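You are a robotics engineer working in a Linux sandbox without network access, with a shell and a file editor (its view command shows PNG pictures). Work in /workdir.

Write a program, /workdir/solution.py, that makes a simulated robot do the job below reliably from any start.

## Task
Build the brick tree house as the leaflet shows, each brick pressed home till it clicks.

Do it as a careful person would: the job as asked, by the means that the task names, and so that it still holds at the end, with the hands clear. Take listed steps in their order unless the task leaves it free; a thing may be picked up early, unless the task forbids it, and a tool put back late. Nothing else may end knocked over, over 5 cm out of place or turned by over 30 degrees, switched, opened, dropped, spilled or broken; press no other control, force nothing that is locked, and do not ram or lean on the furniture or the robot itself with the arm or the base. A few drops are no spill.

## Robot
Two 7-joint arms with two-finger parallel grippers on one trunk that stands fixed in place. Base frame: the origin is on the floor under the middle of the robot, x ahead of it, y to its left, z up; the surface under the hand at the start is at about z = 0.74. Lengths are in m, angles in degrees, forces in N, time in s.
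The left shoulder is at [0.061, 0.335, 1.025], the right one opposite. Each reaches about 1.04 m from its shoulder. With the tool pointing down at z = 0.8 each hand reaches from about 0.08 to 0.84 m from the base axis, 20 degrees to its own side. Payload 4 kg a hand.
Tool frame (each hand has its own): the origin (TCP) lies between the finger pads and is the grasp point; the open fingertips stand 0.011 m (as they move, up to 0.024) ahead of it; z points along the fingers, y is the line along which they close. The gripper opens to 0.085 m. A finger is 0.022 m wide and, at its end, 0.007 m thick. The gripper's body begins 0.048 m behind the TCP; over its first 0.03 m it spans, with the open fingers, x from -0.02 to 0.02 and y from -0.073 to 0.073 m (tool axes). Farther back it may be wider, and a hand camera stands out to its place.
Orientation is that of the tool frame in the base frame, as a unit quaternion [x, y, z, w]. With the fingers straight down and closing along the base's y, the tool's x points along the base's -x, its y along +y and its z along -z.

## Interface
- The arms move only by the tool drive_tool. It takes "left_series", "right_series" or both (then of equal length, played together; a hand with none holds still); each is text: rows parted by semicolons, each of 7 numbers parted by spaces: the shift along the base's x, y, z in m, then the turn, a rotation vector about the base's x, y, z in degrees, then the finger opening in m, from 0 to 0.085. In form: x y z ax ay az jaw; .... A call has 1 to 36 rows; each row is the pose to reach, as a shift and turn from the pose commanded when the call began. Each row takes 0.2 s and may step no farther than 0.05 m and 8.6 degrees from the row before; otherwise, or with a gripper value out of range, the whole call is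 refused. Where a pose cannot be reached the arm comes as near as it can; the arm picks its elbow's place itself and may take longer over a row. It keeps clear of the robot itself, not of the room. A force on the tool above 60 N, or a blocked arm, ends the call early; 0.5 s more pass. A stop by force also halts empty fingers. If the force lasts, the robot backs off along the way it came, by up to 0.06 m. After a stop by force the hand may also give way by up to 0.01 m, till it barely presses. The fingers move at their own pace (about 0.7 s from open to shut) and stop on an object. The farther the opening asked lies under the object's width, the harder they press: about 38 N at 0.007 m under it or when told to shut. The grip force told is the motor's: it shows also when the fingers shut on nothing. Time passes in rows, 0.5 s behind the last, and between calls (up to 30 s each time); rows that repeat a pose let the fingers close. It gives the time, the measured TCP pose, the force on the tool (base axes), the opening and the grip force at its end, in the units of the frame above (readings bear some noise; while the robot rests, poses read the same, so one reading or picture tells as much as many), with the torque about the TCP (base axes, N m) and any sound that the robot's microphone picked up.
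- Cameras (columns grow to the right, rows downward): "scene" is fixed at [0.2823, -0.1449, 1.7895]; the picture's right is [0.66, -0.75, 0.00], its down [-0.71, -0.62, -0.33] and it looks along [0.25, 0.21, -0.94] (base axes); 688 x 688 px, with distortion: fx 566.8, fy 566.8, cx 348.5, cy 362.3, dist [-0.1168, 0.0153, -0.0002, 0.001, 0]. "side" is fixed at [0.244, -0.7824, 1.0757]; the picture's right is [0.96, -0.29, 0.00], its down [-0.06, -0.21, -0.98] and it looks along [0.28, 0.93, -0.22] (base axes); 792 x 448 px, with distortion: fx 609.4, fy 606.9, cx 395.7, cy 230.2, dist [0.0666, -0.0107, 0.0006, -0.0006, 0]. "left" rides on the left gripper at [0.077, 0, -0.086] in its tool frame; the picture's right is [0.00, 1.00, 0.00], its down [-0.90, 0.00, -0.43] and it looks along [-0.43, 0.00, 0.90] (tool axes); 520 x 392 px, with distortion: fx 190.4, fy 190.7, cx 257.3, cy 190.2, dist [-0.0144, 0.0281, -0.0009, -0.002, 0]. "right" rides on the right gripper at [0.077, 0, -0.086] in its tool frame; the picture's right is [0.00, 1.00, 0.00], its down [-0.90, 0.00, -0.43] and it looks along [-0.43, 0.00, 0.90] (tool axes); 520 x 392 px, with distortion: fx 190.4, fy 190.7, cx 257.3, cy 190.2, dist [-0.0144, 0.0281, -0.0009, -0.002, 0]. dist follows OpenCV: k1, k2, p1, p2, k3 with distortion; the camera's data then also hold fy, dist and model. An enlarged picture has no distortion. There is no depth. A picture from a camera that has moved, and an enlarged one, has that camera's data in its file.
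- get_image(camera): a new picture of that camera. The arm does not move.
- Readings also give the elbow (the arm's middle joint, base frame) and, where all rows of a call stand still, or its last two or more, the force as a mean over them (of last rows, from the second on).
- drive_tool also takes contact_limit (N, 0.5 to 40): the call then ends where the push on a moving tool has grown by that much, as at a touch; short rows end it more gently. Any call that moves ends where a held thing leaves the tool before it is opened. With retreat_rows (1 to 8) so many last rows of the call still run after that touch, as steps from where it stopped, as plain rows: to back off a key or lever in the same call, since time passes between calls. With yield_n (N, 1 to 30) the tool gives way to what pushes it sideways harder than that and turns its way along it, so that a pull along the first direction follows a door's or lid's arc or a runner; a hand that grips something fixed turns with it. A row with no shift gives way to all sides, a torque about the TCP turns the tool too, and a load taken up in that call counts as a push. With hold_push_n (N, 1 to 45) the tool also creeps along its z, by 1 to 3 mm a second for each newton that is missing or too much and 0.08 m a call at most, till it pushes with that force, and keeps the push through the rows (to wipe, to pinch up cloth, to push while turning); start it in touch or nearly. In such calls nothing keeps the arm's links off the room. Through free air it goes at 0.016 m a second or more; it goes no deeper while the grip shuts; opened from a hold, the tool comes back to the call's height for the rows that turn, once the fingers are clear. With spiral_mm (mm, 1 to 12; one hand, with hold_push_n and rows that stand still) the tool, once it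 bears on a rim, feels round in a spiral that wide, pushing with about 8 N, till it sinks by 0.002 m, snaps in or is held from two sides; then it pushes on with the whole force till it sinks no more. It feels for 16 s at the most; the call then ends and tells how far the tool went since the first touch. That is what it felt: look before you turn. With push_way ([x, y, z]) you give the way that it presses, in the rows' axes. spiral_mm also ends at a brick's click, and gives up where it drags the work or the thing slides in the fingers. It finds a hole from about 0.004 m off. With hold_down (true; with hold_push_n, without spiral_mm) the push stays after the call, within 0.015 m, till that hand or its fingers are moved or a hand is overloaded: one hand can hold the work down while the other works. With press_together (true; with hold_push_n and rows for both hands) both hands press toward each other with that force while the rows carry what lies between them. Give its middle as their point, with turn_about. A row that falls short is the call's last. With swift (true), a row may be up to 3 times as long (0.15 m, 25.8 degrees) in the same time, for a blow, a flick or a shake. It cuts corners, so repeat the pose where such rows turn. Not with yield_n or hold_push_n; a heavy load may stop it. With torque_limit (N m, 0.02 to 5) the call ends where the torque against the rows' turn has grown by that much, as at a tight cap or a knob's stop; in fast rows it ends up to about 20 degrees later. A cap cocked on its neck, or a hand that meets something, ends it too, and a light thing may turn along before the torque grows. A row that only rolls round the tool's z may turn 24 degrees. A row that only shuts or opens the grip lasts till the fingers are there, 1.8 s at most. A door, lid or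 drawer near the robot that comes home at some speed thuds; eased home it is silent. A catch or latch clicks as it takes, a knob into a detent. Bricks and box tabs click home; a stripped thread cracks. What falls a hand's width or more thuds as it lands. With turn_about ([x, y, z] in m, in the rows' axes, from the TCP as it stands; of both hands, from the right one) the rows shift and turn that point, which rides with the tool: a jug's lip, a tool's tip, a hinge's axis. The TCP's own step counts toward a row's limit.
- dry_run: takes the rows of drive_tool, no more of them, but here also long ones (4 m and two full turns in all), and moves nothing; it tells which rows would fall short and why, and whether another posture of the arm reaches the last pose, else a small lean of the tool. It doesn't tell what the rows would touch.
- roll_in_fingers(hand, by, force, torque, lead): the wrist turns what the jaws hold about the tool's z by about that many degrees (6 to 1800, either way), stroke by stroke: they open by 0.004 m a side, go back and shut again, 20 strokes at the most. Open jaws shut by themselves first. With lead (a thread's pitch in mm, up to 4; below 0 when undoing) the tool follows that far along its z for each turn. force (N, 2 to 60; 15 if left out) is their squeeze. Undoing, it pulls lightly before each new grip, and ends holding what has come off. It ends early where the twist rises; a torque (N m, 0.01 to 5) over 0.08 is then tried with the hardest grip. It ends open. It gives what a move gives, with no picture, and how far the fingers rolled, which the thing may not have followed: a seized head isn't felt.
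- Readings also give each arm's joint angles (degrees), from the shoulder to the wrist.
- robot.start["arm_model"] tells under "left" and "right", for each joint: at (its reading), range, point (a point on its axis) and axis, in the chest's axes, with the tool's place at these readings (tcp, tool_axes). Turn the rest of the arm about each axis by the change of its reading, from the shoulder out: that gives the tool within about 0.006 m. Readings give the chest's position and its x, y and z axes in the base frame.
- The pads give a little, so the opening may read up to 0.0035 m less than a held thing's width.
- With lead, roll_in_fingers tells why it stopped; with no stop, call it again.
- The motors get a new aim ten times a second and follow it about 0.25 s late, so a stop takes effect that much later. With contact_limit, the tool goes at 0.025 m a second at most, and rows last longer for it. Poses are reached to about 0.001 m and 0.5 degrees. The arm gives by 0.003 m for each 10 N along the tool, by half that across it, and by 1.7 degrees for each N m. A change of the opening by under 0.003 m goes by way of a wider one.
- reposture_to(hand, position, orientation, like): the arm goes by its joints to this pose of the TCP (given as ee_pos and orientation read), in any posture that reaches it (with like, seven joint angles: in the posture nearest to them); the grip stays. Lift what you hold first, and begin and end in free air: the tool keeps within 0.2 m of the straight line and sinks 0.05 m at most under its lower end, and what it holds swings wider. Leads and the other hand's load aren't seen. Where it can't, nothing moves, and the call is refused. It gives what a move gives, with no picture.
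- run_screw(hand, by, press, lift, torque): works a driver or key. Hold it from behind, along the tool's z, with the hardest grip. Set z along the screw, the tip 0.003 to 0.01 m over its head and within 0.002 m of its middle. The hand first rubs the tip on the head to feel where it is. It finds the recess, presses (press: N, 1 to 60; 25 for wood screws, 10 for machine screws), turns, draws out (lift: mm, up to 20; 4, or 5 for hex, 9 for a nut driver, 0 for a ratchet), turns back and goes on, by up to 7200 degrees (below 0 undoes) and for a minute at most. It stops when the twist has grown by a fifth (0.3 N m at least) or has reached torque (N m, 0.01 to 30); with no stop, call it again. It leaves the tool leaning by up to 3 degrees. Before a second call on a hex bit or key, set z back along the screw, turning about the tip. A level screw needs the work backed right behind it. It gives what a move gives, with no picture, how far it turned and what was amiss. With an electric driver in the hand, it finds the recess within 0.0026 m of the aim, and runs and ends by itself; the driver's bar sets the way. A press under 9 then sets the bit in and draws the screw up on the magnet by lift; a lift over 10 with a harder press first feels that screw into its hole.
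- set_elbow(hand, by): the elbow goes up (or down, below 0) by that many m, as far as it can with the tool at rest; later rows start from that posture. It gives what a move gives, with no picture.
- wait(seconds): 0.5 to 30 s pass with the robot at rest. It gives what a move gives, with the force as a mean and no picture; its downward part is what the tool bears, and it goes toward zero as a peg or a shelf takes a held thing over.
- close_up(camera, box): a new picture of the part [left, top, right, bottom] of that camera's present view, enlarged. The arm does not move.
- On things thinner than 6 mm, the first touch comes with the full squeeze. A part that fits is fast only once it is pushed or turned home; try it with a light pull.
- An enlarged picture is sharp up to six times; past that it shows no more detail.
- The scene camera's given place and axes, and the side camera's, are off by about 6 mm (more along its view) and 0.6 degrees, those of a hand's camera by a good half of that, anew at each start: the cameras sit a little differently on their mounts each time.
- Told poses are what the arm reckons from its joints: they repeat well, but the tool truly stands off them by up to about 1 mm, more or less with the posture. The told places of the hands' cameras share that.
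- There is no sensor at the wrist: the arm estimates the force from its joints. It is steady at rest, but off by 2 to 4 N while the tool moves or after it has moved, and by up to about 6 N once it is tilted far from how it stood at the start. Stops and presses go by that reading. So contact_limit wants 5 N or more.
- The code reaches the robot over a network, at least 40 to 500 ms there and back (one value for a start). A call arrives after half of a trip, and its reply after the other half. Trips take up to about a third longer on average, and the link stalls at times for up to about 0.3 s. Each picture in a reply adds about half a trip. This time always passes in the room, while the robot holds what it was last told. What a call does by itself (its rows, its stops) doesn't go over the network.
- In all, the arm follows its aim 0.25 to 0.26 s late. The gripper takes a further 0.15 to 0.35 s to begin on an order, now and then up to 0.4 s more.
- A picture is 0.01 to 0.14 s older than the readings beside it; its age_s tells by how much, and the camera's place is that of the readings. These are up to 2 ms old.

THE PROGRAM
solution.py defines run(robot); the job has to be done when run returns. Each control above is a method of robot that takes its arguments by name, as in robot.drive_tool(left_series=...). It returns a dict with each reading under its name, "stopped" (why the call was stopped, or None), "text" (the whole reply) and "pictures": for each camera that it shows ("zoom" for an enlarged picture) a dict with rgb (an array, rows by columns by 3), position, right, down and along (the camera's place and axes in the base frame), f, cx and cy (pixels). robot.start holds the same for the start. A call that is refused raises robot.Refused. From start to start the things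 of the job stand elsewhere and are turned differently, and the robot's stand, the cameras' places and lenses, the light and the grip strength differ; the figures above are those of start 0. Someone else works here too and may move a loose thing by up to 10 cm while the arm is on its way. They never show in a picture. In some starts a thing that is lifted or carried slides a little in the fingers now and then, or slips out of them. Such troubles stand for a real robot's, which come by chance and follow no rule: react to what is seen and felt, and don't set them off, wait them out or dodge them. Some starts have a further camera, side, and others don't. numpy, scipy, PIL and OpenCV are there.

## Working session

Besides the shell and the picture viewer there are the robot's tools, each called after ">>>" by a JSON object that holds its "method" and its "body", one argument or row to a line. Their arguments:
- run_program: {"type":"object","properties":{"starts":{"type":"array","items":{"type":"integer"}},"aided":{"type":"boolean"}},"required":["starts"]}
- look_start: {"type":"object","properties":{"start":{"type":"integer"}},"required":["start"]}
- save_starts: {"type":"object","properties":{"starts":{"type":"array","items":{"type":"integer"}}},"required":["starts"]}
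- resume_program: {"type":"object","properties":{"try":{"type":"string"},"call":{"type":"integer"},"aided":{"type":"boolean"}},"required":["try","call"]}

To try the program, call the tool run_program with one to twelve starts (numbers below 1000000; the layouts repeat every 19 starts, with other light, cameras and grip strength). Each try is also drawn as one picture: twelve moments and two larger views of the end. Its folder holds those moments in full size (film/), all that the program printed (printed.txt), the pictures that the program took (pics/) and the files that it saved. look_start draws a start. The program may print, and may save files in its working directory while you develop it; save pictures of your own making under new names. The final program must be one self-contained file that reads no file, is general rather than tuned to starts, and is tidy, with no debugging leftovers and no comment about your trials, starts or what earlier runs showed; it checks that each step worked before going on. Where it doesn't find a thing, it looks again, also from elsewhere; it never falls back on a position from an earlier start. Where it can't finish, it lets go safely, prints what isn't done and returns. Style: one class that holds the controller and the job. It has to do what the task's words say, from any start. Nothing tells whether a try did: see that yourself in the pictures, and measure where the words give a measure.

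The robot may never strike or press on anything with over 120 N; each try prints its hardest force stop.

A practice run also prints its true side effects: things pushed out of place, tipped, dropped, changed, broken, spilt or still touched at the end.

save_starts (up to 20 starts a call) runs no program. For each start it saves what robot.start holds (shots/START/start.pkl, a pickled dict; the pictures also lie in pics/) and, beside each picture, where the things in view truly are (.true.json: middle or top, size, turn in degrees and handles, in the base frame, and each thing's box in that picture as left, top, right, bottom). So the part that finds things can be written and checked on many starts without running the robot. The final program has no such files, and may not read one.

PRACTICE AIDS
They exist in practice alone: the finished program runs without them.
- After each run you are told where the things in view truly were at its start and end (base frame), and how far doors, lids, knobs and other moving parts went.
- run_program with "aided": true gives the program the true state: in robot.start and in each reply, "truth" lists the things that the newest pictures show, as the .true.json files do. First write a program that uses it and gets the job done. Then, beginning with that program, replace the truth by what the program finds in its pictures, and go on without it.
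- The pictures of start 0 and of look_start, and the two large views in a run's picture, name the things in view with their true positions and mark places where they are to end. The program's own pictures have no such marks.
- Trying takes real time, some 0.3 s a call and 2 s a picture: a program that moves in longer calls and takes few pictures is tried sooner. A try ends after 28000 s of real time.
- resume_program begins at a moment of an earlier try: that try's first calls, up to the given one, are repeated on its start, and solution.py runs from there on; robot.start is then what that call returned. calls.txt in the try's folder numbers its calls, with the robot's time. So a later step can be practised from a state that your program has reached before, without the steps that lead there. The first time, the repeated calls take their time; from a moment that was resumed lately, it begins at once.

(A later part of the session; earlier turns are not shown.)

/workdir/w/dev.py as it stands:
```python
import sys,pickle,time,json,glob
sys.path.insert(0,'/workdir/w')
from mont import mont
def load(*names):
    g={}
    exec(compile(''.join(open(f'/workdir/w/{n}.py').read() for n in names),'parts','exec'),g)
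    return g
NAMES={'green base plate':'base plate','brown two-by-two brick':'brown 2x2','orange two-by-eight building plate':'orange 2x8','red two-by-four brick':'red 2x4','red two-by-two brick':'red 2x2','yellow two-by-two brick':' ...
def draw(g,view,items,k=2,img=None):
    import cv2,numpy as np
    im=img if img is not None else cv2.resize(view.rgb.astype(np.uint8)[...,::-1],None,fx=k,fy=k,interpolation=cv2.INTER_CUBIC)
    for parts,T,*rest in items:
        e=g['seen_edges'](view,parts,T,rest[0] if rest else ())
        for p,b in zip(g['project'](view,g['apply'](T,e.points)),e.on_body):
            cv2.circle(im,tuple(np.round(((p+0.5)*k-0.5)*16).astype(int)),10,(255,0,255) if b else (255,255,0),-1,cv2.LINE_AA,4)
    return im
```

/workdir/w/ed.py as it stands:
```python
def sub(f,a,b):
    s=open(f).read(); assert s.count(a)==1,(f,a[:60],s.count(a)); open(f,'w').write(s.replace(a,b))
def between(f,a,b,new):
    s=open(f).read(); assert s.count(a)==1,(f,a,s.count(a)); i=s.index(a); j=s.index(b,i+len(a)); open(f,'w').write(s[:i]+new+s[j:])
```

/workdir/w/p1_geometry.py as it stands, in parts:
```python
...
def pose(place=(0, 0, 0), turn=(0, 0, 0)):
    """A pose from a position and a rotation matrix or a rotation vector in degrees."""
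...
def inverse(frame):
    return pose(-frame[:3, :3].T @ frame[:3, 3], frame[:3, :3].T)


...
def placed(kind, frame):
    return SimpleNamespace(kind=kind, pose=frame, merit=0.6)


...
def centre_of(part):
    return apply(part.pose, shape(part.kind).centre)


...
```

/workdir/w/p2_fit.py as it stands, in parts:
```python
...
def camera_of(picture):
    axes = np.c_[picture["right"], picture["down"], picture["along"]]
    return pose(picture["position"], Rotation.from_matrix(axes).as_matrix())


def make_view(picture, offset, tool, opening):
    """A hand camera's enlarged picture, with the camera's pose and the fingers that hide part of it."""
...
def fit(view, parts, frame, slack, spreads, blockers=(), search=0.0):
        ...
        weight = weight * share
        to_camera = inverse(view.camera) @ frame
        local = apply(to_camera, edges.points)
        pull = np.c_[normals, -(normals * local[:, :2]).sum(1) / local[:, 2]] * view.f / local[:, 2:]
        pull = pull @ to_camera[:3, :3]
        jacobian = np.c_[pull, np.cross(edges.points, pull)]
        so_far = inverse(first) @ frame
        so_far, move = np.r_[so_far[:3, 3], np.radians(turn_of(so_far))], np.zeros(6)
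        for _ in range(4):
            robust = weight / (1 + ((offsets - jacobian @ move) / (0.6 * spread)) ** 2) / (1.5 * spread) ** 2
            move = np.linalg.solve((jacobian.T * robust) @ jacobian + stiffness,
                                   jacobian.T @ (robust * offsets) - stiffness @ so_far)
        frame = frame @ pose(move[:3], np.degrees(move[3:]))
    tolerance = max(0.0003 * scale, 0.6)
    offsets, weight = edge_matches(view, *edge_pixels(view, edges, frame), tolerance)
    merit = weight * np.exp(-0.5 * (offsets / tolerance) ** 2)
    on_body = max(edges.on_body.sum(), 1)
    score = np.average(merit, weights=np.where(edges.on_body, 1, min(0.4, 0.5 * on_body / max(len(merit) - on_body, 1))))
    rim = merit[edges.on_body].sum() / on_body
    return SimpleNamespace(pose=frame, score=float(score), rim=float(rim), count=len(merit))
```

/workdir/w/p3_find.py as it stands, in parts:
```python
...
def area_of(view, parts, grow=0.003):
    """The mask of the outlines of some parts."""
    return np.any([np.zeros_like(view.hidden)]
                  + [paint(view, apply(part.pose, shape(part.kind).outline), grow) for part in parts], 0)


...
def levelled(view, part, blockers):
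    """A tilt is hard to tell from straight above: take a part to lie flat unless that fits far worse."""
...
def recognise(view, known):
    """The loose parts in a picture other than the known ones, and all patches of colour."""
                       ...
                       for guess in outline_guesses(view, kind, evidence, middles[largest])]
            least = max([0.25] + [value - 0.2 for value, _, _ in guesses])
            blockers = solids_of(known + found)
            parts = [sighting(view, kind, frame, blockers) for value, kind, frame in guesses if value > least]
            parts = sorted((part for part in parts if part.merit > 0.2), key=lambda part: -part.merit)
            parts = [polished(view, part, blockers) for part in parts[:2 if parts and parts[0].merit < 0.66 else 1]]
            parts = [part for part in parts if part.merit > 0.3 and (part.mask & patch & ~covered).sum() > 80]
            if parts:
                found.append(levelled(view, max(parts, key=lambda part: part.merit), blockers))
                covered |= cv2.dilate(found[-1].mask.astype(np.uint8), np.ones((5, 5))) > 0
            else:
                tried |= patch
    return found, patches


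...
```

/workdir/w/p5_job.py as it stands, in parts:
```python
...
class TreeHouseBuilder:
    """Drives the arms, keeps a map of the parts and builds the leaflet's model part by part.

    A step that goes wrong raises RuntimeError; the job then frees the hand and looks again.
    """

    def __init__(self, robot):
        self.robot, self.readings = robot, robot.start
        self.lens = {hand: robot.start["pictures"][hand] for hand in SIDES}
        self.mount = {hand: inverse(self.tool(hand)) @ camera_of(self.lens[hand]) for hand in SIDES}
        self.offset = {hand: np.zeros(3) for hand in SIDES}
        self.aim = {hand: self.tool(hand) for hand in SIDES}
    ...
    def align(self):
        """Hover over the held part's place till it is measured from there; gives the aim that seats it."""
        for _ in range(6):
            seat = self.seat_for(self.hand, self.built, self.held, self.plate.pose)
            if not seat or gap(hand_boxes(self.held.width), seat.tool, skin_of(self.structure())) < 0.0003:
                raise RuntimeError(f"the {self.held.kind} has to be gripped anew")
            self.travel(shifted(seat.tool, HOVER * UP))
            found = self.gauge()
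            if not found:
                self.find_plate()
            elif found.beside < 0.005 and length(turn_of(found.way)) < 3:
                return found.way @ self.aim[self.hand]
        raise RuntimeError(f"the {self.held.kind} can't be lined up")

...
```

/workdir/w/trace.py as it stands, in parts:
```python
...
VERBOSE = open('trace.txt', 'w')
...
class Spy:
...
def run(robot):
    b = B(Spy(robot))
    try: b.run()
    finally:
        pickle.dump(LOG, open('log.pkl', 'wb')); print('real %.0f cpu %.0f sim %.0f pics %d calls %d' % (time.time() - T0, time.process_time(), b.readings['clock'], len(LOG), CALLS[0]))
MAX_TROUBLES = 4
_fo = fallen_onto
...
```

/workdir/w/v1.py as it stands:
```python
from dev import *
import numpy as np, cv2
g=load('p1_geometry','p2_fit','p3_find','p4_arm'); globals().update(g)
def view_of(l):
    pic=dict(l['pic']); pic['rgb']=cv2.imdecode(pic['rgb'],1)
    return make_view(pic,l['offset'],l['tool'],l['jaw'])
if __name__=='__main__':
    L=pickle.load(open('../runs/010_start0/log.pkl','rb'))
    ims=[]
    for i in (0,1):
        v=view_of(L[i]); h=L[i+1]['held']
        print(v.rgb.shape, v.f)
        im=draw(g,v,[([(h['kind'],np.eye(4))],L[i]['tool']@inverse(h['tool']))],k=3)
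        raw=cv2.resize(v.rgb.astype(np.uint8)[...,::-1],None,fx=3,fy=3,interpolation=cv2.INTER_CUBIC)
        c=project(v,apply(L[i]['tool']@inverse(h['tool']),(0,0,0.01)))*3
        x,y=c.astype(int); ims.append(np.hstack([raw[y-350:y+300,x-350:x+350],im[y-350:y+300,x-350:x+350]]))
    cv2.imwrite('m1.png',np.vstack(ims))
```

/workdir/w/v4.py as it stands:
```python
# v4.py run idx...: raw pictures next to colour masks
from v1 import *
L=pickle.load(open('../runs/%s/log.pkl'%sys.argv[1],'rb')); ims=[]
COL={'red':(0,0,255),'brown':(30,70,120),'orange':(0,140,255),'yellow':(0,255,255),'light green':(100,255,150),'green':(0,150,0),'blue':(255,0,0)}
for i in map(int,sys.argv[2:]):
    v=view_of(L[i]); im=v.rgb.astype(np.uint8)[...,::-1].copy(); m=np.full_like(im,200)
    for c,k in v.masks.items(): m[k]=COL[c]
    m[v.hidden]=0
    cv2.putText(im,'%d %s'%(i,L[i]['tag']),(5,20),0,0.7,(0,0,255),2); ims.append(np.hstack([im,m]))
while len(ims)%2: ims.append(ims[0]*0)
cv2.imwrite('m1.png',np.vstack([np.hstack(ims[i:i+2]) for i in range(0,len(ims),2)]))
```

```bash
cd /workdir/runs/020_start38; cut -c1-250 trace.txt | tail -32; ls -la --time-style=full-iso pics | tail -6; ls -la --time-style=full-iso .link; dmesg 2>/dev/null | tail -20; free -m; df -h /workdir | tail -1; ps aux | grep -v '\[' | tail -8
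```

```text
   21 c15     pic 3 survey right [ 570. -240.  751.] 0.32
   30 c20     pic 4 survey left [570. 260. 751.] 0.32
   34 c23     pic 5 survey left [740. 260. 751.] 0.32
   37 c26     pic 6 survey left [740. 510. 751.] 0.32
   41 c29     pic 7 survey left [570. 510. 751.] 0.32
   41 c29      fresh: blue slope@[470  21 755] tilt21 yaw-91 m0.83; red 2x2@[ 464 -194  750] tilt0 yaw32 m0.77; blue slope@[600 161 761] tilt0 yaw-147 m0.77; yellow 2x2@[530 174 761] tilt0 yaw74 m0.76; green 2x2@[493 -56 761] tilt0 yaw62 m0.74 | miss
   41 c29      fresh: orange 2x8@[749 137 754] tilt0 yaw82 m0.86; red 2x4@[761 -39 761] tilt0 yaw163 m0.83; brown 2x2@[685 -65 761] tilt0 yaw70 m0.71; green 2x6@[744  28 761] tilt0 yaw171 m0.67 | missing 6
   41 c29      fresh: brown 2x2@[686 -65 761] tilt0 yaw69 m0.78 | missing 6
   41 c29      fresh: green 2x2@[494 -56 761] tilt0 yaw62 m0.81; light green 2x4@[ 572 -191  761] tilt0 yaw40 m0.72; red 2x2@[ 465 -193  750] tilt0 yaw32 m0.70 | missing 5
   41 c29      fresh: brown 2x2@[522 389 761] tilt0 yaw26 m0.73; blue slope@[599 156 761] tilt0 yaw-147 m0.70; brown 2x2@[616 403 761] tilt0 yaw62 m0.69; yellow 2x2@[529 169 761] tilt0 yaw73 m0.64; brown 2x2@[463 315 750] tilt0 yaw13 m0.62 | missing 
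   41 c29      fresh: blue slope@[598 155 761] tilt0 yaw-146 m0.81; brown 2x2@[785 278 761] tilt0 yaw-0 m0.75; brown 2x2@[827 334 761] tilt0 yaw69 m0.74; orange 2x8@[748 132 754] tilt0 yaw82 m0.65 | missing 0
   41 c29      fresh: brown 2x2@[616 402 761] tilt0 yaw62 m0.70 | missing 0
   41 c29      fresh: brown 2x2@[522 388 761] tilt0 yaw27 m0.73; brown 2x2@[464 315 750] tilt0 yaw13 m0.66; brown 2x2@[616 396 749] tilt16 yaw61 m0.61 | missing 0
   41 c29   board [663.  48. 751.] [0. 0. 0.] plate base plate@[596  18 754] tilt0 yaw85 m0.72 missing []
   65 c32     pic 8 calibrate left [529. 169. 761.] 0.16
   70 c35     pic 9 calibrate left [529. 169. 761.] 0.16
   76 c38     pic 10 calibrate left [529. 169. 761.] 0.16
   76 c38   offset left [-5.9  1.2 -0.7]
   92 c45     pic 11 calibrate right [ 572. -191.  761.] 0.16
   97 c48     pic 12 calibrate right [ 572. -191.  761.] 0.16
  102 c51     pic 13 calibrate right [ 572. -191.  761.] 0.16
  102 c51   offset right [-1.   1.8  1. ]
  106 c54     pic 14 find_plate right [596.  18. 754.] 0.3
  106 c54      plate fit 0.79 rim 0.88 n 2176 moved [-1.8  1.8  1.2] [ 0.5 -0.3 -0. ]
  106 c54      plate fit 0.79 rim 0.88 n 2177 moved [-1.4  0.8  4.2] [ 0.5 -0.3 -0.9]
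  106 c54      plate fit 0.79 rim 0.88 n 2177 moved [-1.4  0.8  4.2] [ 0.5 -0.3 -0.9]
  106 c54      plate fit 0.79 rim 0.88 n 2177 moved [-1.4  0.8  4.2] [ 0.5 -0.3  1.7]
  106 c54      plate fit 0.79 rim 0.88 n 2177 moved [-1.4  0.8  4.2] [ 0.5 -0.3  1.7]
  106 c54      plate fit 0.79 rim 0.88 n 2174 moved [-2.5 -0.1  4.1] [ 0.5 -0.3 -3.5]
  106 c54      plate fit 0.79 rim 0.88 n 2175 moved [-2.5 -0.1  4.1] [ 0.5 -0.4 -3.5]
  106 c54   plate base plate@[594  19 755] tilt1 yaw85 m0.60
  114 c57     pic 15 inspect right [686. -65. 761.] 0.13
-rw-r--r-- 1 agent agent    200 1970-01-01 00:00:00.000000000 +0000 065_zoom.json
-rw-r--r-- 1 agent agent 248947 1970-01-01 00:00:00.000000000 +0000 065_zoom.png
-rw-r--r-- 1 agent agent    198 1970-01-01 00:00:00.000000000 +0000 068_zoom.json
-rw-r--r-- 1 agent agent 298084 1970-01-01 00:00:00.000000000 +0000 068_zoom.png
-rw-r--r-- 1 agent agent    201 1970-01-01 00:00:00.000000000 +0000 072_zoom.json
-rw-r--r-- 1 agent agent 273610 1970-01-01 00:00:00.000000000 +0000 072_zoom.png
total 568
drwxr-xr-x 2 agent agent 4096 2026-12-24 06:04:51.145329899 +0000 .
drwxr-xr-x 4 agent agent 4096 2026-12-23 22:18:11.404148916 +0000 ..
-rw-r--r-- 1 agent agent 5673 1970-01-01 00:00:00.000000000 +0000 answer0
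-rw-r--r-- 1 agent agent 2610 1970-01-01 00:00:00.000000000 +0000 answer1
-rw-r--r-- 1 agent agent 2610 1970-01-01 00:00:00.000000000 +0000 answer10
-rw-r--r-- 1 agent agent 4230 1970-01-01 00:00:00.000000000 +0000 answer11
-rw-r--r-- 1 agent agent 2681 1970-01-01 00:00:00.000000000 +0000 answer12
-rw-r--r-- 1 agent agent 2610 1970-01-01 00:00:00.000000000 +0000 answer13
-rw-r--r-- 1 agent agent 4220 1970-01-01 00:00:00.000000000 +0000 answer14
-rw-r--r-- 1 agent agent 2681 1970-01-01 00:00:00.000000000 +0000 answer15
-rw-r--r-- 1 agent agent 2610 1970-01-01 00:00:00.000000000 +0000 answer16
-rw-r--r-- 1 agent agent 4224 1970-01-01 00:00:00.000000000 +0000 answer17
-rw-r--r-- 1 agent agent 2610 1970-01-01 00:00:00.000000000 +0000 answer18
-rw-r--r-- 1 agent agent 4228 1970-01-01 00:00:00.000000000 +0000 answer19
-rw-r--r-- 1 agent agent 4226 1970-01-01 00:00:00.000000000 +0000 answer2
-rw-r--r-- 1 agent agent 2681 1970-01-01 00:00:00.000000000 +0000 answer20
-rw-r--r-- 1 agent agent 2610 1970-01-01 00:00:00.000000000 +0000 answer21
-rw-r--r-- 1 agent agent 4216 1970-01-01 00:00:00.000000000 +0000 answer22
-rw-r--r-- 1 agent agent 2681 1970-01-01 00:00:00.000000000 +0000 answer23
-rw-r--r-- 1 agent agent 2610 1970-01-01 00:00:00.000000000 +0000 answer24
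-rw-r--r-- 1 agent agent 4226 1970-01-01 00:00:00.000000000 +0000 answer25
-rw-r--r-- 1 agent agent 2681 1970-01-01 00:00:00.000000000 +0000 answer26
-rw-r--r-- 1 agent agent 2610 1970-01-01 00:00:00.000000000 +0000 answer27
-rw-r--r-- 1 agent agent 4220 1970-01-01 00:00:00.000000000 +0000 answer28
-rw-r--r-- 1 agent agent 2681 1970-01-01 00:00:00.000000000 +0000 answer29
-rw-r--r-- 1 agent agent 2610 1970-01-01 00:00:00.000000000 +0000 answer3
-rw-r--r-- 1 agent agent 2610 1970-01-01 00:00:00.000000000 +0000 answer30
-rw-r--r-- 1 agent agent 4218 1970-01-01 00:00:00.000000000 +0000 answer31
-rw-r--r-- 1 agent agent 2681 1970-01-01 00:00:00.000000000 +0000 answer32
-rw-r--r-- 1 agent agent 2610 1970-01-01 00:00:00.000000000 +0000 answer33
-rw-r--r-- 1 agent agent 4214 1970-01-01 00:00:00.000000000 +0000 answer34
-rw-r--r-- 1 agent agent 2681 1970-01-01 00:00:00.000000000 +0000 answer35
-rw-r--r-- 1 agent agent 2610 1970-01-01 00:00:00.000000000 +0000 answer36
-rw-r--r-- 1 agent agent 4214 1970-01-01 00:00:00.000000000 +0000 answer37
-rw-r--r-- 1 agent agent 2681 1970-01-01 00:00:00.000000000 +0000 answer38
-rw-r--r-- 1 agent agent 2610 1970-01-01 00:00:00.000000000 +0000 answer39
-rw-r--r-- 1 agent agent 4216 1970-01-01 00:00:00.000000000 +0000 answer4
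-rw-r--r-- 1 agent agent 4210 1970-01-01 00:00:00.000000000 +0000 answer40
-rw-r--r-- 1 agent agent 4216 1970-01-01 00:00:00.000000000 +0000 answer41
-rw-r--r-- 1 agent agent 2610 1970-01-01 00:00:00.000000000 +0000 answer42
-rw-r--r-- 1 agent agent 4230 1970-01-01 00:00:00.000000000 +0000 answer43
-rw-r--r-- 1 agent agent 4240 1970-01-01 00:00:00.000000000 +0000 answer44
-rw-r--r-- 1 agent agent 2681 1970-01-01 00:00:00.000000000 +0000 answer45
-rw-r--r-- 1 agent agent 2610 1970-01-01 00:00:00.000000000 +0000 answer46
-rw-r--r-- 1 agent agent 4218 1970-01-01 00:00:00.000000000 +0000 answer47
-rw-r--r-- 1 agent agent 2681 1970-01-01 00:00:00.000000000 +0000 answer48
-rw-r--r-- 1 agent agent 2610 1970-01-01 00:00:00.000000000 +0000 answer49
-rw-r--r-- 1 agent agent 4208 1970-01-01 00:00:00.000000000 +0000 answer5
-rw-r--r-- 1 agent agent 4214 1970-01-01 00:00:00.000000000 +0000 answer50
-rw-r--r-- 1 agent agent 2681 1970-01-01 00:00:00.000000000 +0000 answer51
-rw-r--r-- 1 agent agent 2610 1970-01-01 00:00:00.000000000 +0000 answer52
-rw-r--r-- 1 agent agent 4226 1970-01-01 00:00:00.000000000 +0000 answer53
-rw-r--r-- 1 agent agent 2681 1970-01-01 00:00:00.000000000 +0000 answer54
-rw-r--r-- 1 agent agent 2610 1970-01-01 00:00:00.000000000 +0000 answer55
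-rw-r--r-- 1 agent agent 4218 1970-01-01 00:00:00.000000000 +0000 answer56
-rw-r--r-- 1 agent agent 2681 1970-01-01 00:00:00.000000000 +0000 answer57
-rw-r--r-- 1 agent agent 2681 1970-01-01 00:00:00.000000000 +0000 answer6
-rw-r--r-- 1 agent agent 2610 1970-01-01 00:00:00.000000000 +0000 answer7
-rw-r--r-- 1 agent agent 4244 1970-01-01 00:00:00.000000000 +0000 answer8
-rw-r--r-- 1 agent agent 2681 1970-01-01 00:00:00.000000000 +0000 answer9
-rw-r--r-- 1 agent agent  651 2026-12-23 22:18:11.486190828 +0000 call1
-rw-r--r-- 1 agent agent  414 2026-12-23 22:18:23.443083050 +0000 call10
-rw-r--r-- 1 agent agent  475 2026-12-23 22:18:24.118495103 +0000 call11
-rw-r--r-- 1 agent agent  100 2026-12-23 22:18:26.451980962 +0000 call12
-rw-r--r-- 1 agent agent  291 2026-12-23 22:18:27.604625646 +0000 call13
-rw-r--r-- 1 agent agent  351 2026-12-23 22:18:28.292231638 +0000 call14
-rw-r--r-- 1 agent agent  100 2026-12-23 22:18:29.831828409 +0000 call15
-rw-r--r-- 1 agent agent  830 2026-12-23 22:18:31.603152616 +0000 call16
-rw-r--r-- 1 agent agent  893 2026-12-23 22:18:32.163816567 +0000 call17
-rw-r--r-- 1 agent agent  829 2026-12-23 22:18:34.625341758 +0000 call18
-rw-r--r-- 1 agent agent  892 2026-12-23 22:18:35.028451306 +0000 call19
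-rw-r--r-- 1 agent agent  713 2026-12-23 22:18:11.787618063 +0000 call2
-rw-r--r-- 1 agent agent   99 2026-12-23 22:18:38.248462269 +0000 call20
-rw-r--r-- 1 agent agent  289 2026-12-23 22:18:39.378635608 +0000 call21
-rw-r--r-- 1 agent agent  348 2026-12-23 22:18:39.898748980 +0000 call22
-rw-r--r-- 1 agent agent   99 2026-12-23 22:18:41.253989099 +0000 call23
-rw-r--r-- 1 agent agent  401 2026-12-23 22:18:43.104799563 +0000 call24
-rw-r--r-- 1 agent agent  460 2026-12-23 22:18:43.620150275 +0000 call25
-rw-r--r-- 1 agent agent   99 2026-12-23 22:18:45.106174734 +0000 call26
-rw-r--r-- 1 agent agent  290 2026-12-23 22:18:46.260150386 +0000 call27
-rw-r--r-- 1 agent agent  350 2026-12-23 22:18:46.742408435 +0000 call28
-rw-r--r-- 1 agent agent   99 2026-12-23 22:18:48.070939665 +0000 call29
-rw-r--r-- 1 agent agent 1454 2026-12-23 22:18:13.696299758 +0000 call3
-rw-r--r-- 1 agent agent 1114 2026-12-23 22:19:22.911994525 +0000 call30
-rw-r--r-- 1 agent agent 1181 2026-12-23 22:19:32.684931105 +0000 call31
-rw-r--r-- 1 agent agent  100 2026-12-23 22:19:37.157850385 +0000 call32
-rw-r--r-- 1 agent agent  861 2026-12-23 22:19:38.445892066 +0000 call33
-rw-r--r-- 1 agent agent  922 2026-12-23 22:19:39.617893444 +0000 call34
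-rw-r--r-- 1 agent agent  100 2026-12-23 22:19:42.430445746 +0000 call35
-rw-r--r-- 1 agent agent  875 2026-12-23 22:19:43.737082320 +0000 call36
-rw-r--r-- 1 agent agent  937 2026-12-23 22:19:45.130452267 +0000 call37
-rw-r--r-- 1 agent agent  100 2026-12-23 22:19:48.230617684 +0000 call38
-rw-r--r-- 1 agent agent 1511 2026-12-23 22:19:49.502360244 +0000 call39
-rw-r--r-- 1 agent agent 1395 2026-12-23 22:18:14.099093416 +0000 call4
-rw-r--r-- 1 agent agent 1394 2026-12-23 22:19:50.886304314 +0000 call40
-rw-r--r-- 1 agent agent  241 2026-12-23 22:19:54.910555882 +0000 call41
-rw-r--r-- 1 agent agent 1574 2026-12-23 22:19:57.071871518 +0000 call42
-rw-r--r-- 1 agent agent 1395 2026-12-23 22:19:57.521404710 +0000 call43
-rw-r--r-- 1 agent agent  301 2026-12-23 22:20:01.674136570 +0000 call44
-rw-r--r-- 1 agent agent  101 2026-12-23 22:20:03.913302072 +0000 call45
-rw-r--r-- 1 agent agent  862 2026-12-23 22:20:05.357968075 +0000 call46
-rw-r--r-- 1 agent agent  923 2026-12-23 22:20:06.139148174 +0000 call47
-rw-r--r-- 1 agent agent  101 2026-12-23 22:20:09.534873492 +0000 call48
-rw-r--r-- 1 agent agent  883 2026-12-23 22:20:11.589110342 +0000 call49
-rw-r--r-- 1 agent agent  182 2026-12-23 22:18:17.407783953 +0000 call5
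-rw-r--r-- 1 agent agent  946 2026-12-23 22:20:12.283749979 +0000 call50
-rw-r--r-- 1 agent agent  101 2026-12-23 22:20:14.921162265 +0000 call51
-rw-r--r-- 1 agent agent  346 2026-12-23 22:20:16.871510810 +0000 call52
-rw-r--r-- 1 agent agent  405 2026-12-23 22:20:17.574528413 +0000 call53
-rw-r--r-- 1 agent agent  100 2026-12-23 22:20:19.472021120 +0000 call54
-rw-r--r-- 1 agent agent 1225 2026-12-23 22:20:22.966891090 +0000 call55
-rw-r--r-- 1 agent agent 1291 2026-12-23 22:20:25.214824988 +0000 call56
-rw-r--r-- 1 agent agent  101 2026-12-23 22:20:30.326194614 +0000 call57
-rw-r--r-- 1 agent agent  100 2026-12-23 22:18:19.316332418 +0000 call6
-rw-r--r-- 1 agent agent  301 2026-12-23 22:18:20.524892013 +0000 call7
-rw-r--r-- 1 agent agent  363 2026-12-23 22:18:21.015946984 +0000 call8
-rw-r--r-- 1 agent agent  100 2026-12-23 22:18:22.288149375 +0000 call9
-rw-r--r-- 1 agent agent    4 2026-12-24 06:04:51.145329899 +0000 end
-rw-r--r-- 1 agent agent    5 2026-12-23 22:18:11.112441230 +0000 pid
-rw-r--r-- 1 agent agent    0 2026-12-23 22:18:11.404148916 +0000 up
               total        used        free      shared  buff/cache   available
Mem:            3984         328        3711          13         138        3656
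Swap:              0           0           0
/dev/vda        252G  3.4G   78G   5% /
root         1  0.2  0.3  66008 13512 ?        S<Ll Dec23   2:01 /process_api --firecracker-init --addr 0.0.0.0:2024 --max-ws-buffer-size 32768 --block-local-connections --log-vsock-port 5002 --control-vsock-port 5001 --listen-vsock-port 2024 --tcp-readiness-only --auth-required
agent      444  0.0  0.1   6004  4972 ?        Ss   Dec23   0:00 bash /dev/fd/3
agent     5214  0.0  0.0   6004  3216 ?        S    06:05   0:00 bash /dev/fd/3
agent     5215  0.0  0.0   5744  2792 ?        S    06:05   0:00 bash /dev/fd/3
agent     5227  0.0  0.1   7112  4236 ?        R    06:05   0:00 ps aux
agent     5229  0.0  0.0   7696  3316 ?        S    06:05   0:00 tail -8
```

```bash
cd /workdir/w; cat ../runs/020_start38/pics/072_zoom.json; cat > t8.py <<'E'
from v1 import *
import signal, traceback
g=load('p1_geometry','p2_fit','p3_find','p4_arm','p5_job'); globals().update(g)
np.set_printoptions(precision=1,suppress=True)
class Rob:
    def __init__(s,n): s.start=pickle.load(open(f'/workdir/shots/{n}/start.pkl','rb'))
b=TreeHouseBuilder(Rob(0)); p='../runs/020_start38/pics/072_zoom'
pic=json.load(open(p+'.json')); pic['rgb']=cv2.imread(p+'.png')[...,::-1]
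tool=camera_of(pic)@inverse(b.mount['right']); v=make_view(pic,np.array([-1,1.8,1])/1000,tool,0.085)
plate=placed('base plate',pose((0.594,0.019,0.751),(0,0,85))); v.model=area_of(v,[plate])
lv=g['levelled']
def lev(view,part,bl):
    r=lv(view,part,bl); print(part.kind,centre_of(part)*1000,'%.2f'%part.merit,'->',centre_of(r)*1000,'%.2f'%r.merit,part.mask.sum(),(part.mask&r.mask).sum(),flush=True); return r
g['levelled']=lev
signal.signal(signal.SIGALRM,lambda *a:(traceback.print_stack(a[1],limit=3),sys.exit())); signal.alarm(40)
cv2.imwrite('m1.png',pic['rgb'][...,::-1])
print([(f.kind,f.merit) for f in recognise(v,[plate])[0]])
E
timeout 100 python3 t8.py | head -30; grep -n 'while' p*.py
```

```text
{"position": [0.7762, -0.0992, 0.895], "right": [-0.3513, -0.9362, 0.0002], "down": [-0.8447, 0.3171, 0.4311], "along": [-0.4037, 0.1513, -0.9023], "f": 475.3, "cx": 260.5, "cy": 110.2, "age_s": 0.022}red 2x2 [743.  -32.5 760. ] 0.53 -> [743.  -32.6 760.1] 0.53 15150 15123
red 2x2 [745.6 -38.3 770.4] 0.36 -> [743.  -32.6 760.2] 0.54 16465 15125
red 2x2 [745.6 -38.3 770.4] 0.36 -> [743.  -32.6 760.2] 0.54 16461 15125
red 2x2 [745.6 -38.3 770.4] 0.36 -> [743.  -32.6 760.2] 0.54 16461 15125
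red 2x2 [745.6 -38.3 770.4] 0.36 -> [743.  -32.6 760.2] 0.54 16461 15125
red 2x2 [745.6 -38.3 770.4] 0.36 -> [743.  -32.6 760.2] 0.54 16461 15125
red 2x2 [745.6 -38.3 770.4] 0.36 -> [743.  -32.6 760.2] 0.54 16461 15125
red 2x2 [745.6 -38.3 770.4] 0.36 -> [743.  -32.6 760.2] 0.54 16461 15125
red 2x2 [745.6 -38.3 770.4] 0.36 -> [743.  -32.6 760.2] 0.54 16461 15125
red 2x2 [745.6 -38.3 770.4] 0.36 -> [743.  -32.6 760.2] 0.54 16461 15125
red 2x2 [745.6 -38.3 770.4] 0.36 -> [743.  -32.6 760.2] 0.54 16461 15125
red 2x2 [745.6 -38.3 770.4] 0.36 -> [743.  -32.6 760.2] 0.54 16461 15125
red 2x2 [745.6 -38.3 770.4] 0.36 -> [743.  -32.6 760.2] 0.54 16461 15125
red 2x2 [745.6 -38.3 770.4] 0.36 -> [743.  -32.6 760.2] 0.54 16461 15125
red 2x2 [745.6 -38.3 770.4] 0.36 -> [743.  -32.6 760.2] 0.54 16461 15125
red 2x2 [745.6 -38.3 770.4] 0.36 -> [743.  -32.6 760.2] 0.54 16461 15125
red 2x2 [745.6 -38.3 770.4] 0.36 -> [743.  -32.6 760.2] 0.54 16461 15125
red 2x2 [745.6 -38.3 770.4] 0.36 -> [743.  -32.6 760.2] 0.54 16461 15125
red 2x2 [745.6 -38.3 770.4] 0.36 -> [743.  -32.6 760.2] 0.54 16461 15125
red 2x2 [745.6 -38.3 770.4] 0.36 -> [743.  -32.6 760.2] 0.54 16461 15125
red 2x2 [745.6 -38.3 770.4] 0.36 -> [743.  -32.6 760.2] 0.54 16461 15125
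red 2x2 [745.6 -38.3 770.4] 0.36 -> [743.  -32.6 760.2] 0.54 16461 15125
red 2x2 [745.6 -38.3 770.4] 0.36 -> [743.  -32.6 760.2] 0.54 16461 15125
red 2x2 [745.6 -38.3 770.4] 0.36 -> [743.  -32.6 760.2] 0.54 16461 15125
red 2x2 [745.6 -38.3 770.4] 0.36 -> [743.  -32.6 760.2] 0.54 16461 15125
red 2x2 [745.6 -38.3 770.4] 0.36 -> [743.  -32.6 760.2] 0.54 16461 15125
red 2x2 [745.6 -38.3 770.4] 0.36 -> [743.  -32.6 760.2] 0.54 16461 15125
red 2x2 [745.6 -38.3 770.4] 0.36 -> [743.  -32.6 760.2] 0.54 16461 15125
red 2x2 [745.6 -38.3 770.4] 0.36 -> [743.  -32.6 760.2] 0.54 16461 15125
red 2x2 [745.6 -38.3 770.4] 0.36 -> [743.  -32.6 760.2] 0.54 16461 15125
p3_find.py:186:    """A weak fit may have caught the wrong edges: tip it every way and fit again while that helps."""
p3_find.py:187:    while part.merit < 0.66 and part.seen > 0.9 and part.kind != "base plate":
p3_find.py:218:        while True:
p5_job.py:287:        """Search while parts are missing: where one was lost or its colour seen, on the model, then all round."""
p5_job.py:292:        while len(self.missing()) > self.overlooked or self.stuck():
p5_job.py:363:        while best.rim < 0.7:Traceback (most recent call last):
  File "/workdir/w/t8.py", line 17, in <module>
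    print([(f.kind,f.merit) for f in recognise(v,[plate])[0]])
                                     ~~~~~~~~~^^^^^^^^^^^
  File "parts", line 659, in recognise
  File "/workdir/w/t8.py", line 13, in lev
    r=lv(view,part,bl); print(part.kind,centre_of(part)*1000,'%.2f'%part.merit,'->',centre_of(r)*1000,'%.2f'%r.merit,part.mask.sum(),(part.mask&r.mask).sum(),flush=True); return r
                        ~~~~~^^^^^^^^^^^^^^^^^^^^^^^^^^^^^^^^^^^^^^^^^^^^^^^^^^^^^^^^^^^^^^^^^^^^^^^^^^^^^^^^^^^^^^^^^^^^^^^^^^^^^^^^^^^^^^^^^^^^^^^^^^^^^^^^^^^^^^^^^^^^
BrokenPipeError: [Errno 32] Broken pipe
Exception ignored on flushing sys.stdout:
BrokenPipeError: [Errno 32] Broken pipe
```

View /workdir/w/m1.png

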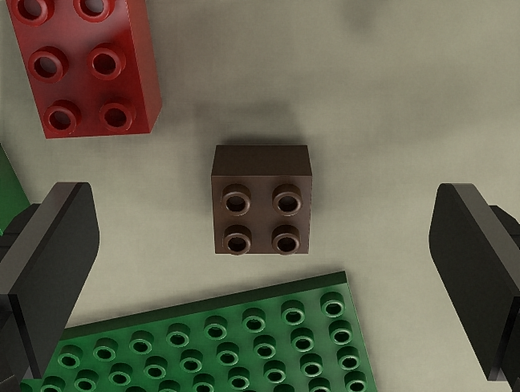

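```bash
cd /workdir/w; python3 - <<'E'
from ed import *
sub('p3_find.py','''        while True:
            evidence''','''        for _ in range(16):
            evidence''')
sub('p3_find.py','''                found.append(levelled(view, max(parts, key=lambda part: part.merit), blockers))
                covered |= cv2.dilate(found[-1].mask.astype(np.uint8), np.ones((5, 5))) > 0
''','''                best = max(parts, key=lambda part: part.merit)
                found.append(levelled(view, best, blockers))
                covered |= cv2.dilate((best.mask | found[-1].mask).astype(np.uint8), np.ones((5, 5))) > 0
''')
sub('p3_find.py','''    while part.merit < 0.66 and part.seen > 0.9 and part.kind != "base plate":
''','''    for _ in range(6):
        if part.merit > 0.66 or part.seen < 0.9 or part.kind == "base plate":
            break
''')
sub('p5_job.py','''        while best.rim < 0.7:
''','''        for _ in range(4):
            if best.rim > 0.7:
                break
''')
sub('trace.py','''    b = B(Spy(robot))
''','''    b = B(Spy(robot))
    import threading, faulthandler
    faulthandler.dump_traceback_later(LIMIT, exit=True, file=VERBOSE)
''')
sub('trace.py','MAX_TROUBLES = 4','MAX_TROUBLES = 4; LIMIT = 3000')
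E
timeout 100 python3 t8.py | head; awk '$1>=2255' ../runs/020_start46/trace.txt | grep -v 'plate fit\|held sc\|drive ' | sed 's/gripcost.*open//; s/RuntimeError//' | cut -c1-210 | head -60
```

```text
red 2x2 [743.  -32.5 760. ] 0.53 -> [743.  -32.6 760.1] 0.53 15150 15123
red 2x2 [745.6 -38.3 770.4] 0.36 -> [743.  -32.6 760.2] 0.54 16465 15125
brown 2x2 [682.9 -63.4 760.3] 0.87 -> [682.9 -63.4 760.4] 0.87 10753 10745
[('red 2x2', np.float64(0.5313965909386914)), ('red 2x2', np.float64(0.5373352351810654)), ('brown 2x2', np.float64(0.8723516402378944))]
        FALLEN red 2x4 red 2x4@[606 153 817] tilt1 yaw6 m0.78 27s
        FALLEN yellow 2x2 yellow 2x2@[556 176 836] tilt0 yaw4 m0.80 4s
        FALLEN brown 2x2 brown 2x2@[626 208 774] tilt90 yaw8 m0.77 8s
        FALLEN brown 2x2 brown 2x2@[626 208 774] tilt90 yaw6 m0.78 8s
        FALLEN brown 2x2 brown 2x2@[623 196 771] tilt2 yaw6 m0.83 8s
        FALLEN brown 2x2 brown 2x2@[620 195 772] tilt2 yaw6 m0.77 8s
        FALLEN brown 2x2 brown 2x2@[620 196 770] tilt2 yaw6 m0.81 9s
        FALLEN brown 2x2 brown 2x2@[621 196 771] tilt2 yaw6 m0.80 8s
        FALLEN brown 2x2 brown 2x2@[621 196 772] tilt2 yaw6 m0.81 8s
        FALLEN brown 2x2 brown 2x2@[623 196 772] tilt1 yaw7 m0.79 7s
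        FALLEN brown 2x2 brown 2x2@[625 208 775] tilt90 yaw8 m0.78 8s
        FALLEN brown 2x2 brown 2x2@[624 196 772] tilt2 yaw6 m0.75 8s
        FALLEN brown 2x2 brown 2x2@[620 195 772] tilt2 yaw6 m0.81 6s
        FALLEN brown 2x2 brown 2x2@[621 196 771] tilt2 yaw6 m0.74 7s
        FALLEN brown 2x2 brown 2x2@[623 196 771] tilt2 yaw6 m0.81 8s
        FALLEN brown 2x2 brown 2x2@[625 196 773] tilt2 yaw7 m0.80 8s
        FALLEN brown 2x2 brown 2x2@[621 196 769] tilt2 yaw6 m0.79 8s
        FALLEN brown 2x2 brown 2x2@[623 196 773] tilt2 yaw6 m0.81 6s
        FALLEN brown 2x2 brown 2x2@[620 195 773] tilt2 yaw6 m0.76 8s
        FALLEN brown 2x2 brown 2x2@[621 196 771] tilt2 yaw6 m0.79 6s
        FALLEN brown 2x2 brown 2x2@[621 196 771] tilt2 yaw6 m0.79 6s
        FALLEN brown 2x2 brown 2x2@[621 206 776] tilt90 yaw5 m0.77 8s
        FALLEN brown 2x2 brown 2x2@[621 196 770] tilt2 yaw6 m0.77 7s
        FALLEN brown 2x2 brown 2x2@[621 195 773] tilt2 yaw6 m0.79 8s
        FALLEN brown 2x2 brown 2x2@[628 197 772] tilt2 yaw8 m0.83 7s
        FALLEN brown 2x2 brown 2x2@[622 196 770] tilt2 yaw6 m0.77 6s
        FALLEN brown 2x2 brown 2x2@[657 190 834] tilt3 yaw7 m0.77 7s
 2260 c1313   pic 333 align left [549. 180. 867.] 0.12
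 2260 c1313    GAUGE align 10 off(tool xy) 1.79 0.61 beside 2.28 above 31.42 31.85 turn [-0.1  1.4 -0.1]
 2262 c1315 !! DROP blue slope [ 3.4 -9.1]
 2264 c1316   FREE blue slope 0.0476 [561.6 172.2 901.8] None thud
 2269 c1321   pic 334 take_stock left [562. 172. 751.] 0.32
 2269 c1321    fresh: blue slope@[553 119 764] tilt149 yaw149 m0.79; green 2x2@[665 258 761] tilt0 yaw18 m0.79 | missing 0
 2276 c1326   pic 335 inspect right [ 722. -276.  761.] 0.13
 2276 c1326    fresh: blue slope@[ 723 -277  761] tilt0 yaw-51 m0.79 | missing 0
 2276 c1326 TAKE blue slope@[ 723 -277  761] tilt0 yaw-51 m0.79 right lean 7  0.048 SEAT 10
 2288 c1334   pic 336 align right [570. 182. 868.] 0.12
 2288 c1334    GAUGE align 10 off(tool xy) -2.29 -0.41 beside 2.57 above 30.59 30.90 turn [ 0.1 -0.9  1. ]
 2292 c1337   pic 337 engage right [573. 181. 842.] 0.12
 2292 c1337    GAUGE engage 10 off(tool xy) 0.42 0.86 beside 0.97 above 4.26 4.31 turn [ 0.  -0.1  0.2]
 2296 c1340   pic 338 engage right [572. 182. 841.] 0.12
 2296 c1340    GAUGE engage 10 off(tool xy) -0.10 -0.20 beside 0.29 above 3.45 3.54 turn [0.2 0.1 0.3]
 2296 c1340   press seat [557.5 181.  870.9]
 2299 c1343   PRESSED 10 sunk -0.3 F 8 grip 24.5 clicked
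 2303 c1348   pic 339 proud right [561. 180. 850.] 0.15
 2303 c1348   PROUD 10 -0.97 scores ['0.79', '0.79'] clicks 11 real 3115 cpu 622
 2311 c1353   pic 340 inspect left [553. 119. 764.] 0.13
 2311 c1353    fresh: blue slope@[553 121 764] tilt148 yaw149 m0.77 | missing 0
 2314 c1356   pic 341 inspect left [553. 121. 764.] 0.16
 2314 c1356    fresh: blue slope@[553 121 764] tilt148 yaw149 m0.76 | missing 0
 2314 c1356 DRAG blue slope@[553 121 764] tilt148 yaw149 m0.76 [  7.6 -50.7  -0. ]
 2340 c1368   pic 342 inspect right [560.  71. 764.] 0.13
 2340 c1368    fresh: blue slope@[543 111 759] tilt139 yaw-157 m0.78 | missing 0
 2349 c1373   pic 343 inspect left [543. 111. 759.] 0.13
 2349 c1373    fresh: blue slope@[542 111 759] tilt140 yaw-156 m0.81 | missing 0
 2357 c1377   pic 344 inspect left [542. 111. 759.] 0.16
 2357 c1377    fresh: blue slope@[542 111 759] tilt140 yaw-157 m0.78 | missing 0
 2357 c1377 DRAG blue slope@[542 111 759] tilt140 yaw-157 m0.78 [ -0.9 -41.3  -0. ]
 2375 c1387   pic 345 inspect left [542.  70. 759.] 0.13
 2375 c1387    fresh: blue slope@[543 109 759] tilt141 yaw-159 m0.75 | missing 0
```

```bash
cd /workdir/w; grep -v FALLEN ../runs/020_start46/trace.txt | awk '$1>=2357' | grep -v 'plate fit\|held sc\|pic \|fresh' | sed 's/gripcost.*open//; s/RuntimeError//; s/ T \[[^]]*\]//' | cut -c1-190 | head -40;  python3 v4.py 020_start46 340 344 | head
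```

```text
 2357 c1377 DRAG blue slope@[542 111 759] tilt140 yaw-157 m0.78 [ -0.9 -41.3  -0. ]
 2361 c1379    drive drag left to [536.2 108.8 815.2] err [ 0.6 -0.6  0.4] 0.1deg F [2.3, -0.4, -0.8] w 0.0 J   []
 2361 c1380    drive drag left to [536.2 108.8 815.2] err [ 0.5 -0.7  0.6] 0.2deg F [1.8, 0.2, -0.8] w 0.0 J   []
 2364 c1381    drive drag left to [536.2 108.8 774.2] err [ 0.2 -0.4 25. ] 0.2deg F [1.7, -0.6, 1.4] w 0.0 J  stopped in row 8 (left hand): the force on the tool changed by as much as was as
 2367 c1382    drive drag left to [535.5  67.1 799.2] err [  0.7   0.3 -14.3] 0.1deg F [1.3, -0.1, 1.1] w 0.0 J   []
 2368 c1383    drive drag left to [536.2  67.4 824.9] err [-0.8 -0.6 -0.1] 0.1deg F [2.2, -0.1, 0.3] w 0.0 J   []
 2387 c1394 DRAG blue slope@[543 109 759] tilt140 yaw-159 m0.78 [ -1.8 -39.1  -0. ]
 2391 c1396    drive drag left to [537.  106.8 815.2] err [-0.4 -0.3  0.1] 0.2deg F [1.4, -0.7, 1.0] w 0.0 J   []
 2391 c1397    drive drag left to [537.  106.8 815.2] err [-0.5 -0.4  0.3] 0.2deg F [0.6, -0.3, 0.0] w 0.0 J   []
 2394 c1398    drive drag left to [537.  106.8 774.2] err [-1.  -0.5 23.9] 0.2deg F [0.0, -0.2, -0.8] w 0.0 J  stopped in row 8 (left hand): the force on the tool changed by as much as was a
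 2396 c1399    drive drag left to [534.2  67.2 798.1] err [ 0.2  0.4 -9.4] 0.1deg F [1.4, 0.0, 1.7] w 0.0 J   []
 2398 c1400    drive drag left to [534.4  67.6 828.7] err [ 0.1 -0.5  0.8] 0.1deg F [1.4, 0.7, -0.6] w 0.0 J   []
 2409 c1407 DRAG blue slope@[538  94 759] tilt140 yaw-150 m0.79 [  2.9 -23.7  -0. ]
 2414 c1409    drive drag left to [532.7  90.7 815.4] err [-0.3 -0.5  0.8] 0.4deg F [0.8, -0.9, 1.3] w 0.0 J   []
 2415 c1410    drive drag left to [532.7  90.7 815.4] err [-0.3 -0.4  0.9] 0.4deg F [0.0, -2.2, 1.2] w 0.0 J   []
 2418 c1411    drive drag left to [532.7  90.7 774.4] err [ 0.1 -0.9 24.3] 0.4deg F [0.3, -0.4, -0.1] w 0.0 J  stopped in row 9 (left hand): the force on the tool changed by as much as was a
 2420 c1412    drive drag left to [535.7  66.1 798.7] err [ 0.1  0.8 -9.6] 0.2deg F [1.3, -0.1, 1.7] w 0.0 J   []
 2422 c1413    drive drag left to [535.8  66.9 829.1] err [-0.1  0.   0.3] 0.0deg F [1.2, 0.3, 0.0] w 0.0 J   []
 2428 c1419 DRAG blue slope@[543  92 759] tilt139 yaw-143 m0.79 [ -1.9 -21.8  -0. ]
 2435 c1421    drive drag left to [538.   87.9 815.2] err [-0.7 -0.   0.2] 0.3deg F [0.9, -0.3, -0.6] w 0.0 J   []
 2435 c1422    drive drag left to [538.   87.9 815.2] err [-0.7 -0.   0.4] 0.3deg F [0.4, -0.6, -0.4] w 0.0 J   []
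 2438 c1423    drive drag left to [538.   87.9 774.2] err [-0.2 -1.1 24.1] 0.3deg F [0.6, -0.7, 0.0] w 0.0 J  stopped in row 8 (left hand): the force on the tool changed by as much as was as
 2440 c1424    drive drag left to [535.9  65.  798.3] err [ -0.3   0.9 -10.4] 0.1deg F [1.3, -1.8, -0.7] w 0.0 J   []
 2442 c1425    drive drag left to [535.6  65.9 827.9] err [ 0.3 -0.2  0.5] 0.1deg F [1.6, -0.2, 0.1] w 0.0 J   []
 2450 c1431 DRAG blue slope@[545  92 759] tilt139 yaw-141 m0.80 [ -3.6 -21.7  -0. ]
 2456 c1433    drive drag left to [539.8  87.8 815.2] err [0.2 0.1 0.1] 0.2deg F [1.3, 0.5, 0.6] w 0.0 J   []
 2457 c1434    drive drag left to [539.8  87.8 815.2] err [0.3 0.2 0.5] 0.2deg F [1.2, 0.2, 1.6] w 0.0 J   []
 2459 c1435    drive drag left to [539.8  87.8 774.2] err [ 0.4 -0.6 24.4] 0.1deg F [1.3, 0.2, 0.5] w 0.0 J  stopped in row 8 (left hand): the force on the tool changed by as much as was ask
 2462 c1436    drive drag left to [536.6  65.5 798.6] err [-0.3  1.2 -8.8] 0.2deg F [1.4, 0.6, 0.0] w 0.0 J   []
 2463 c1437    drive drag left to [536.3  66.7 829.8] err [ 0.2 -0.7  0.2] 0.1deg F [0.5, 0.6, 0.0] w 0.0 J   []
 2471 c1443 DRAG blue slope@[545  92 759] tilt139 yaw-141 m0.81 [ -4.3 -22.   -0. ]
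 2477 c1445    drive drag left to [540.4  88.  815.2] err [-0.5 -0.4 -0.5] 0.1deg F [1.0, -1.6, 0.9] w 0.0 J   []
 2478 c1446    drive drag left to [540.4  88.  815.2] err [-0.3 -0.5  0. ] 0.1deg F [1.2, -0.7, 0.6] w 0.0 J   []
 2480 c1447    drive drag left to [540.4  88.  774.2] err [-0.1 -0.8 22.7] 0.1deg F [0.6, 0.8, -1.7] w 0.0 J  stopped in row 9 (left hand): the force on the tool changed by as much as was as
 2483 c1448    drive drag left to [536.   65.2 796.9] err [ 0.5  0.4 -9. ] 0.1deg F [0.6, 0.0, -0.5] w 0.0 J   []
 2484 c1449    drive drag left to [536.5  65.6 827.9] err [-0.1 -0.4  0.2] 0.1deg F [0.4, 1.0, -0.8] w 0.0 J   []
 2492 c1455 DRAG blue slope@[547  93 759] tilt139 yaw-140 m0.81 [ -5.7 -23.3  -0. ]
 2498 c1457    drive drag left to [542.   89.2 815.1] err [-0.4 -0.1 -0.2] 0.2deg F [1.9, -0.1, -1.0] w 0.0 J   []
 2499 c1458    drive drag left to [542.   89.2 815.1] err [-0.3 -0.1  0.1] 0.2deg F [1.5, -1.1, 0.0] w 0.0 J   []
 2501 c1459    drive drag left to [542.   89.2 774.1] err [ 0.  -1.1 22.9] 0.2deg F [1.0, -0.3, 0.3] w 0.0 J  stopped in row 9 (left hand): the force on the tool changed by as much as was as
```

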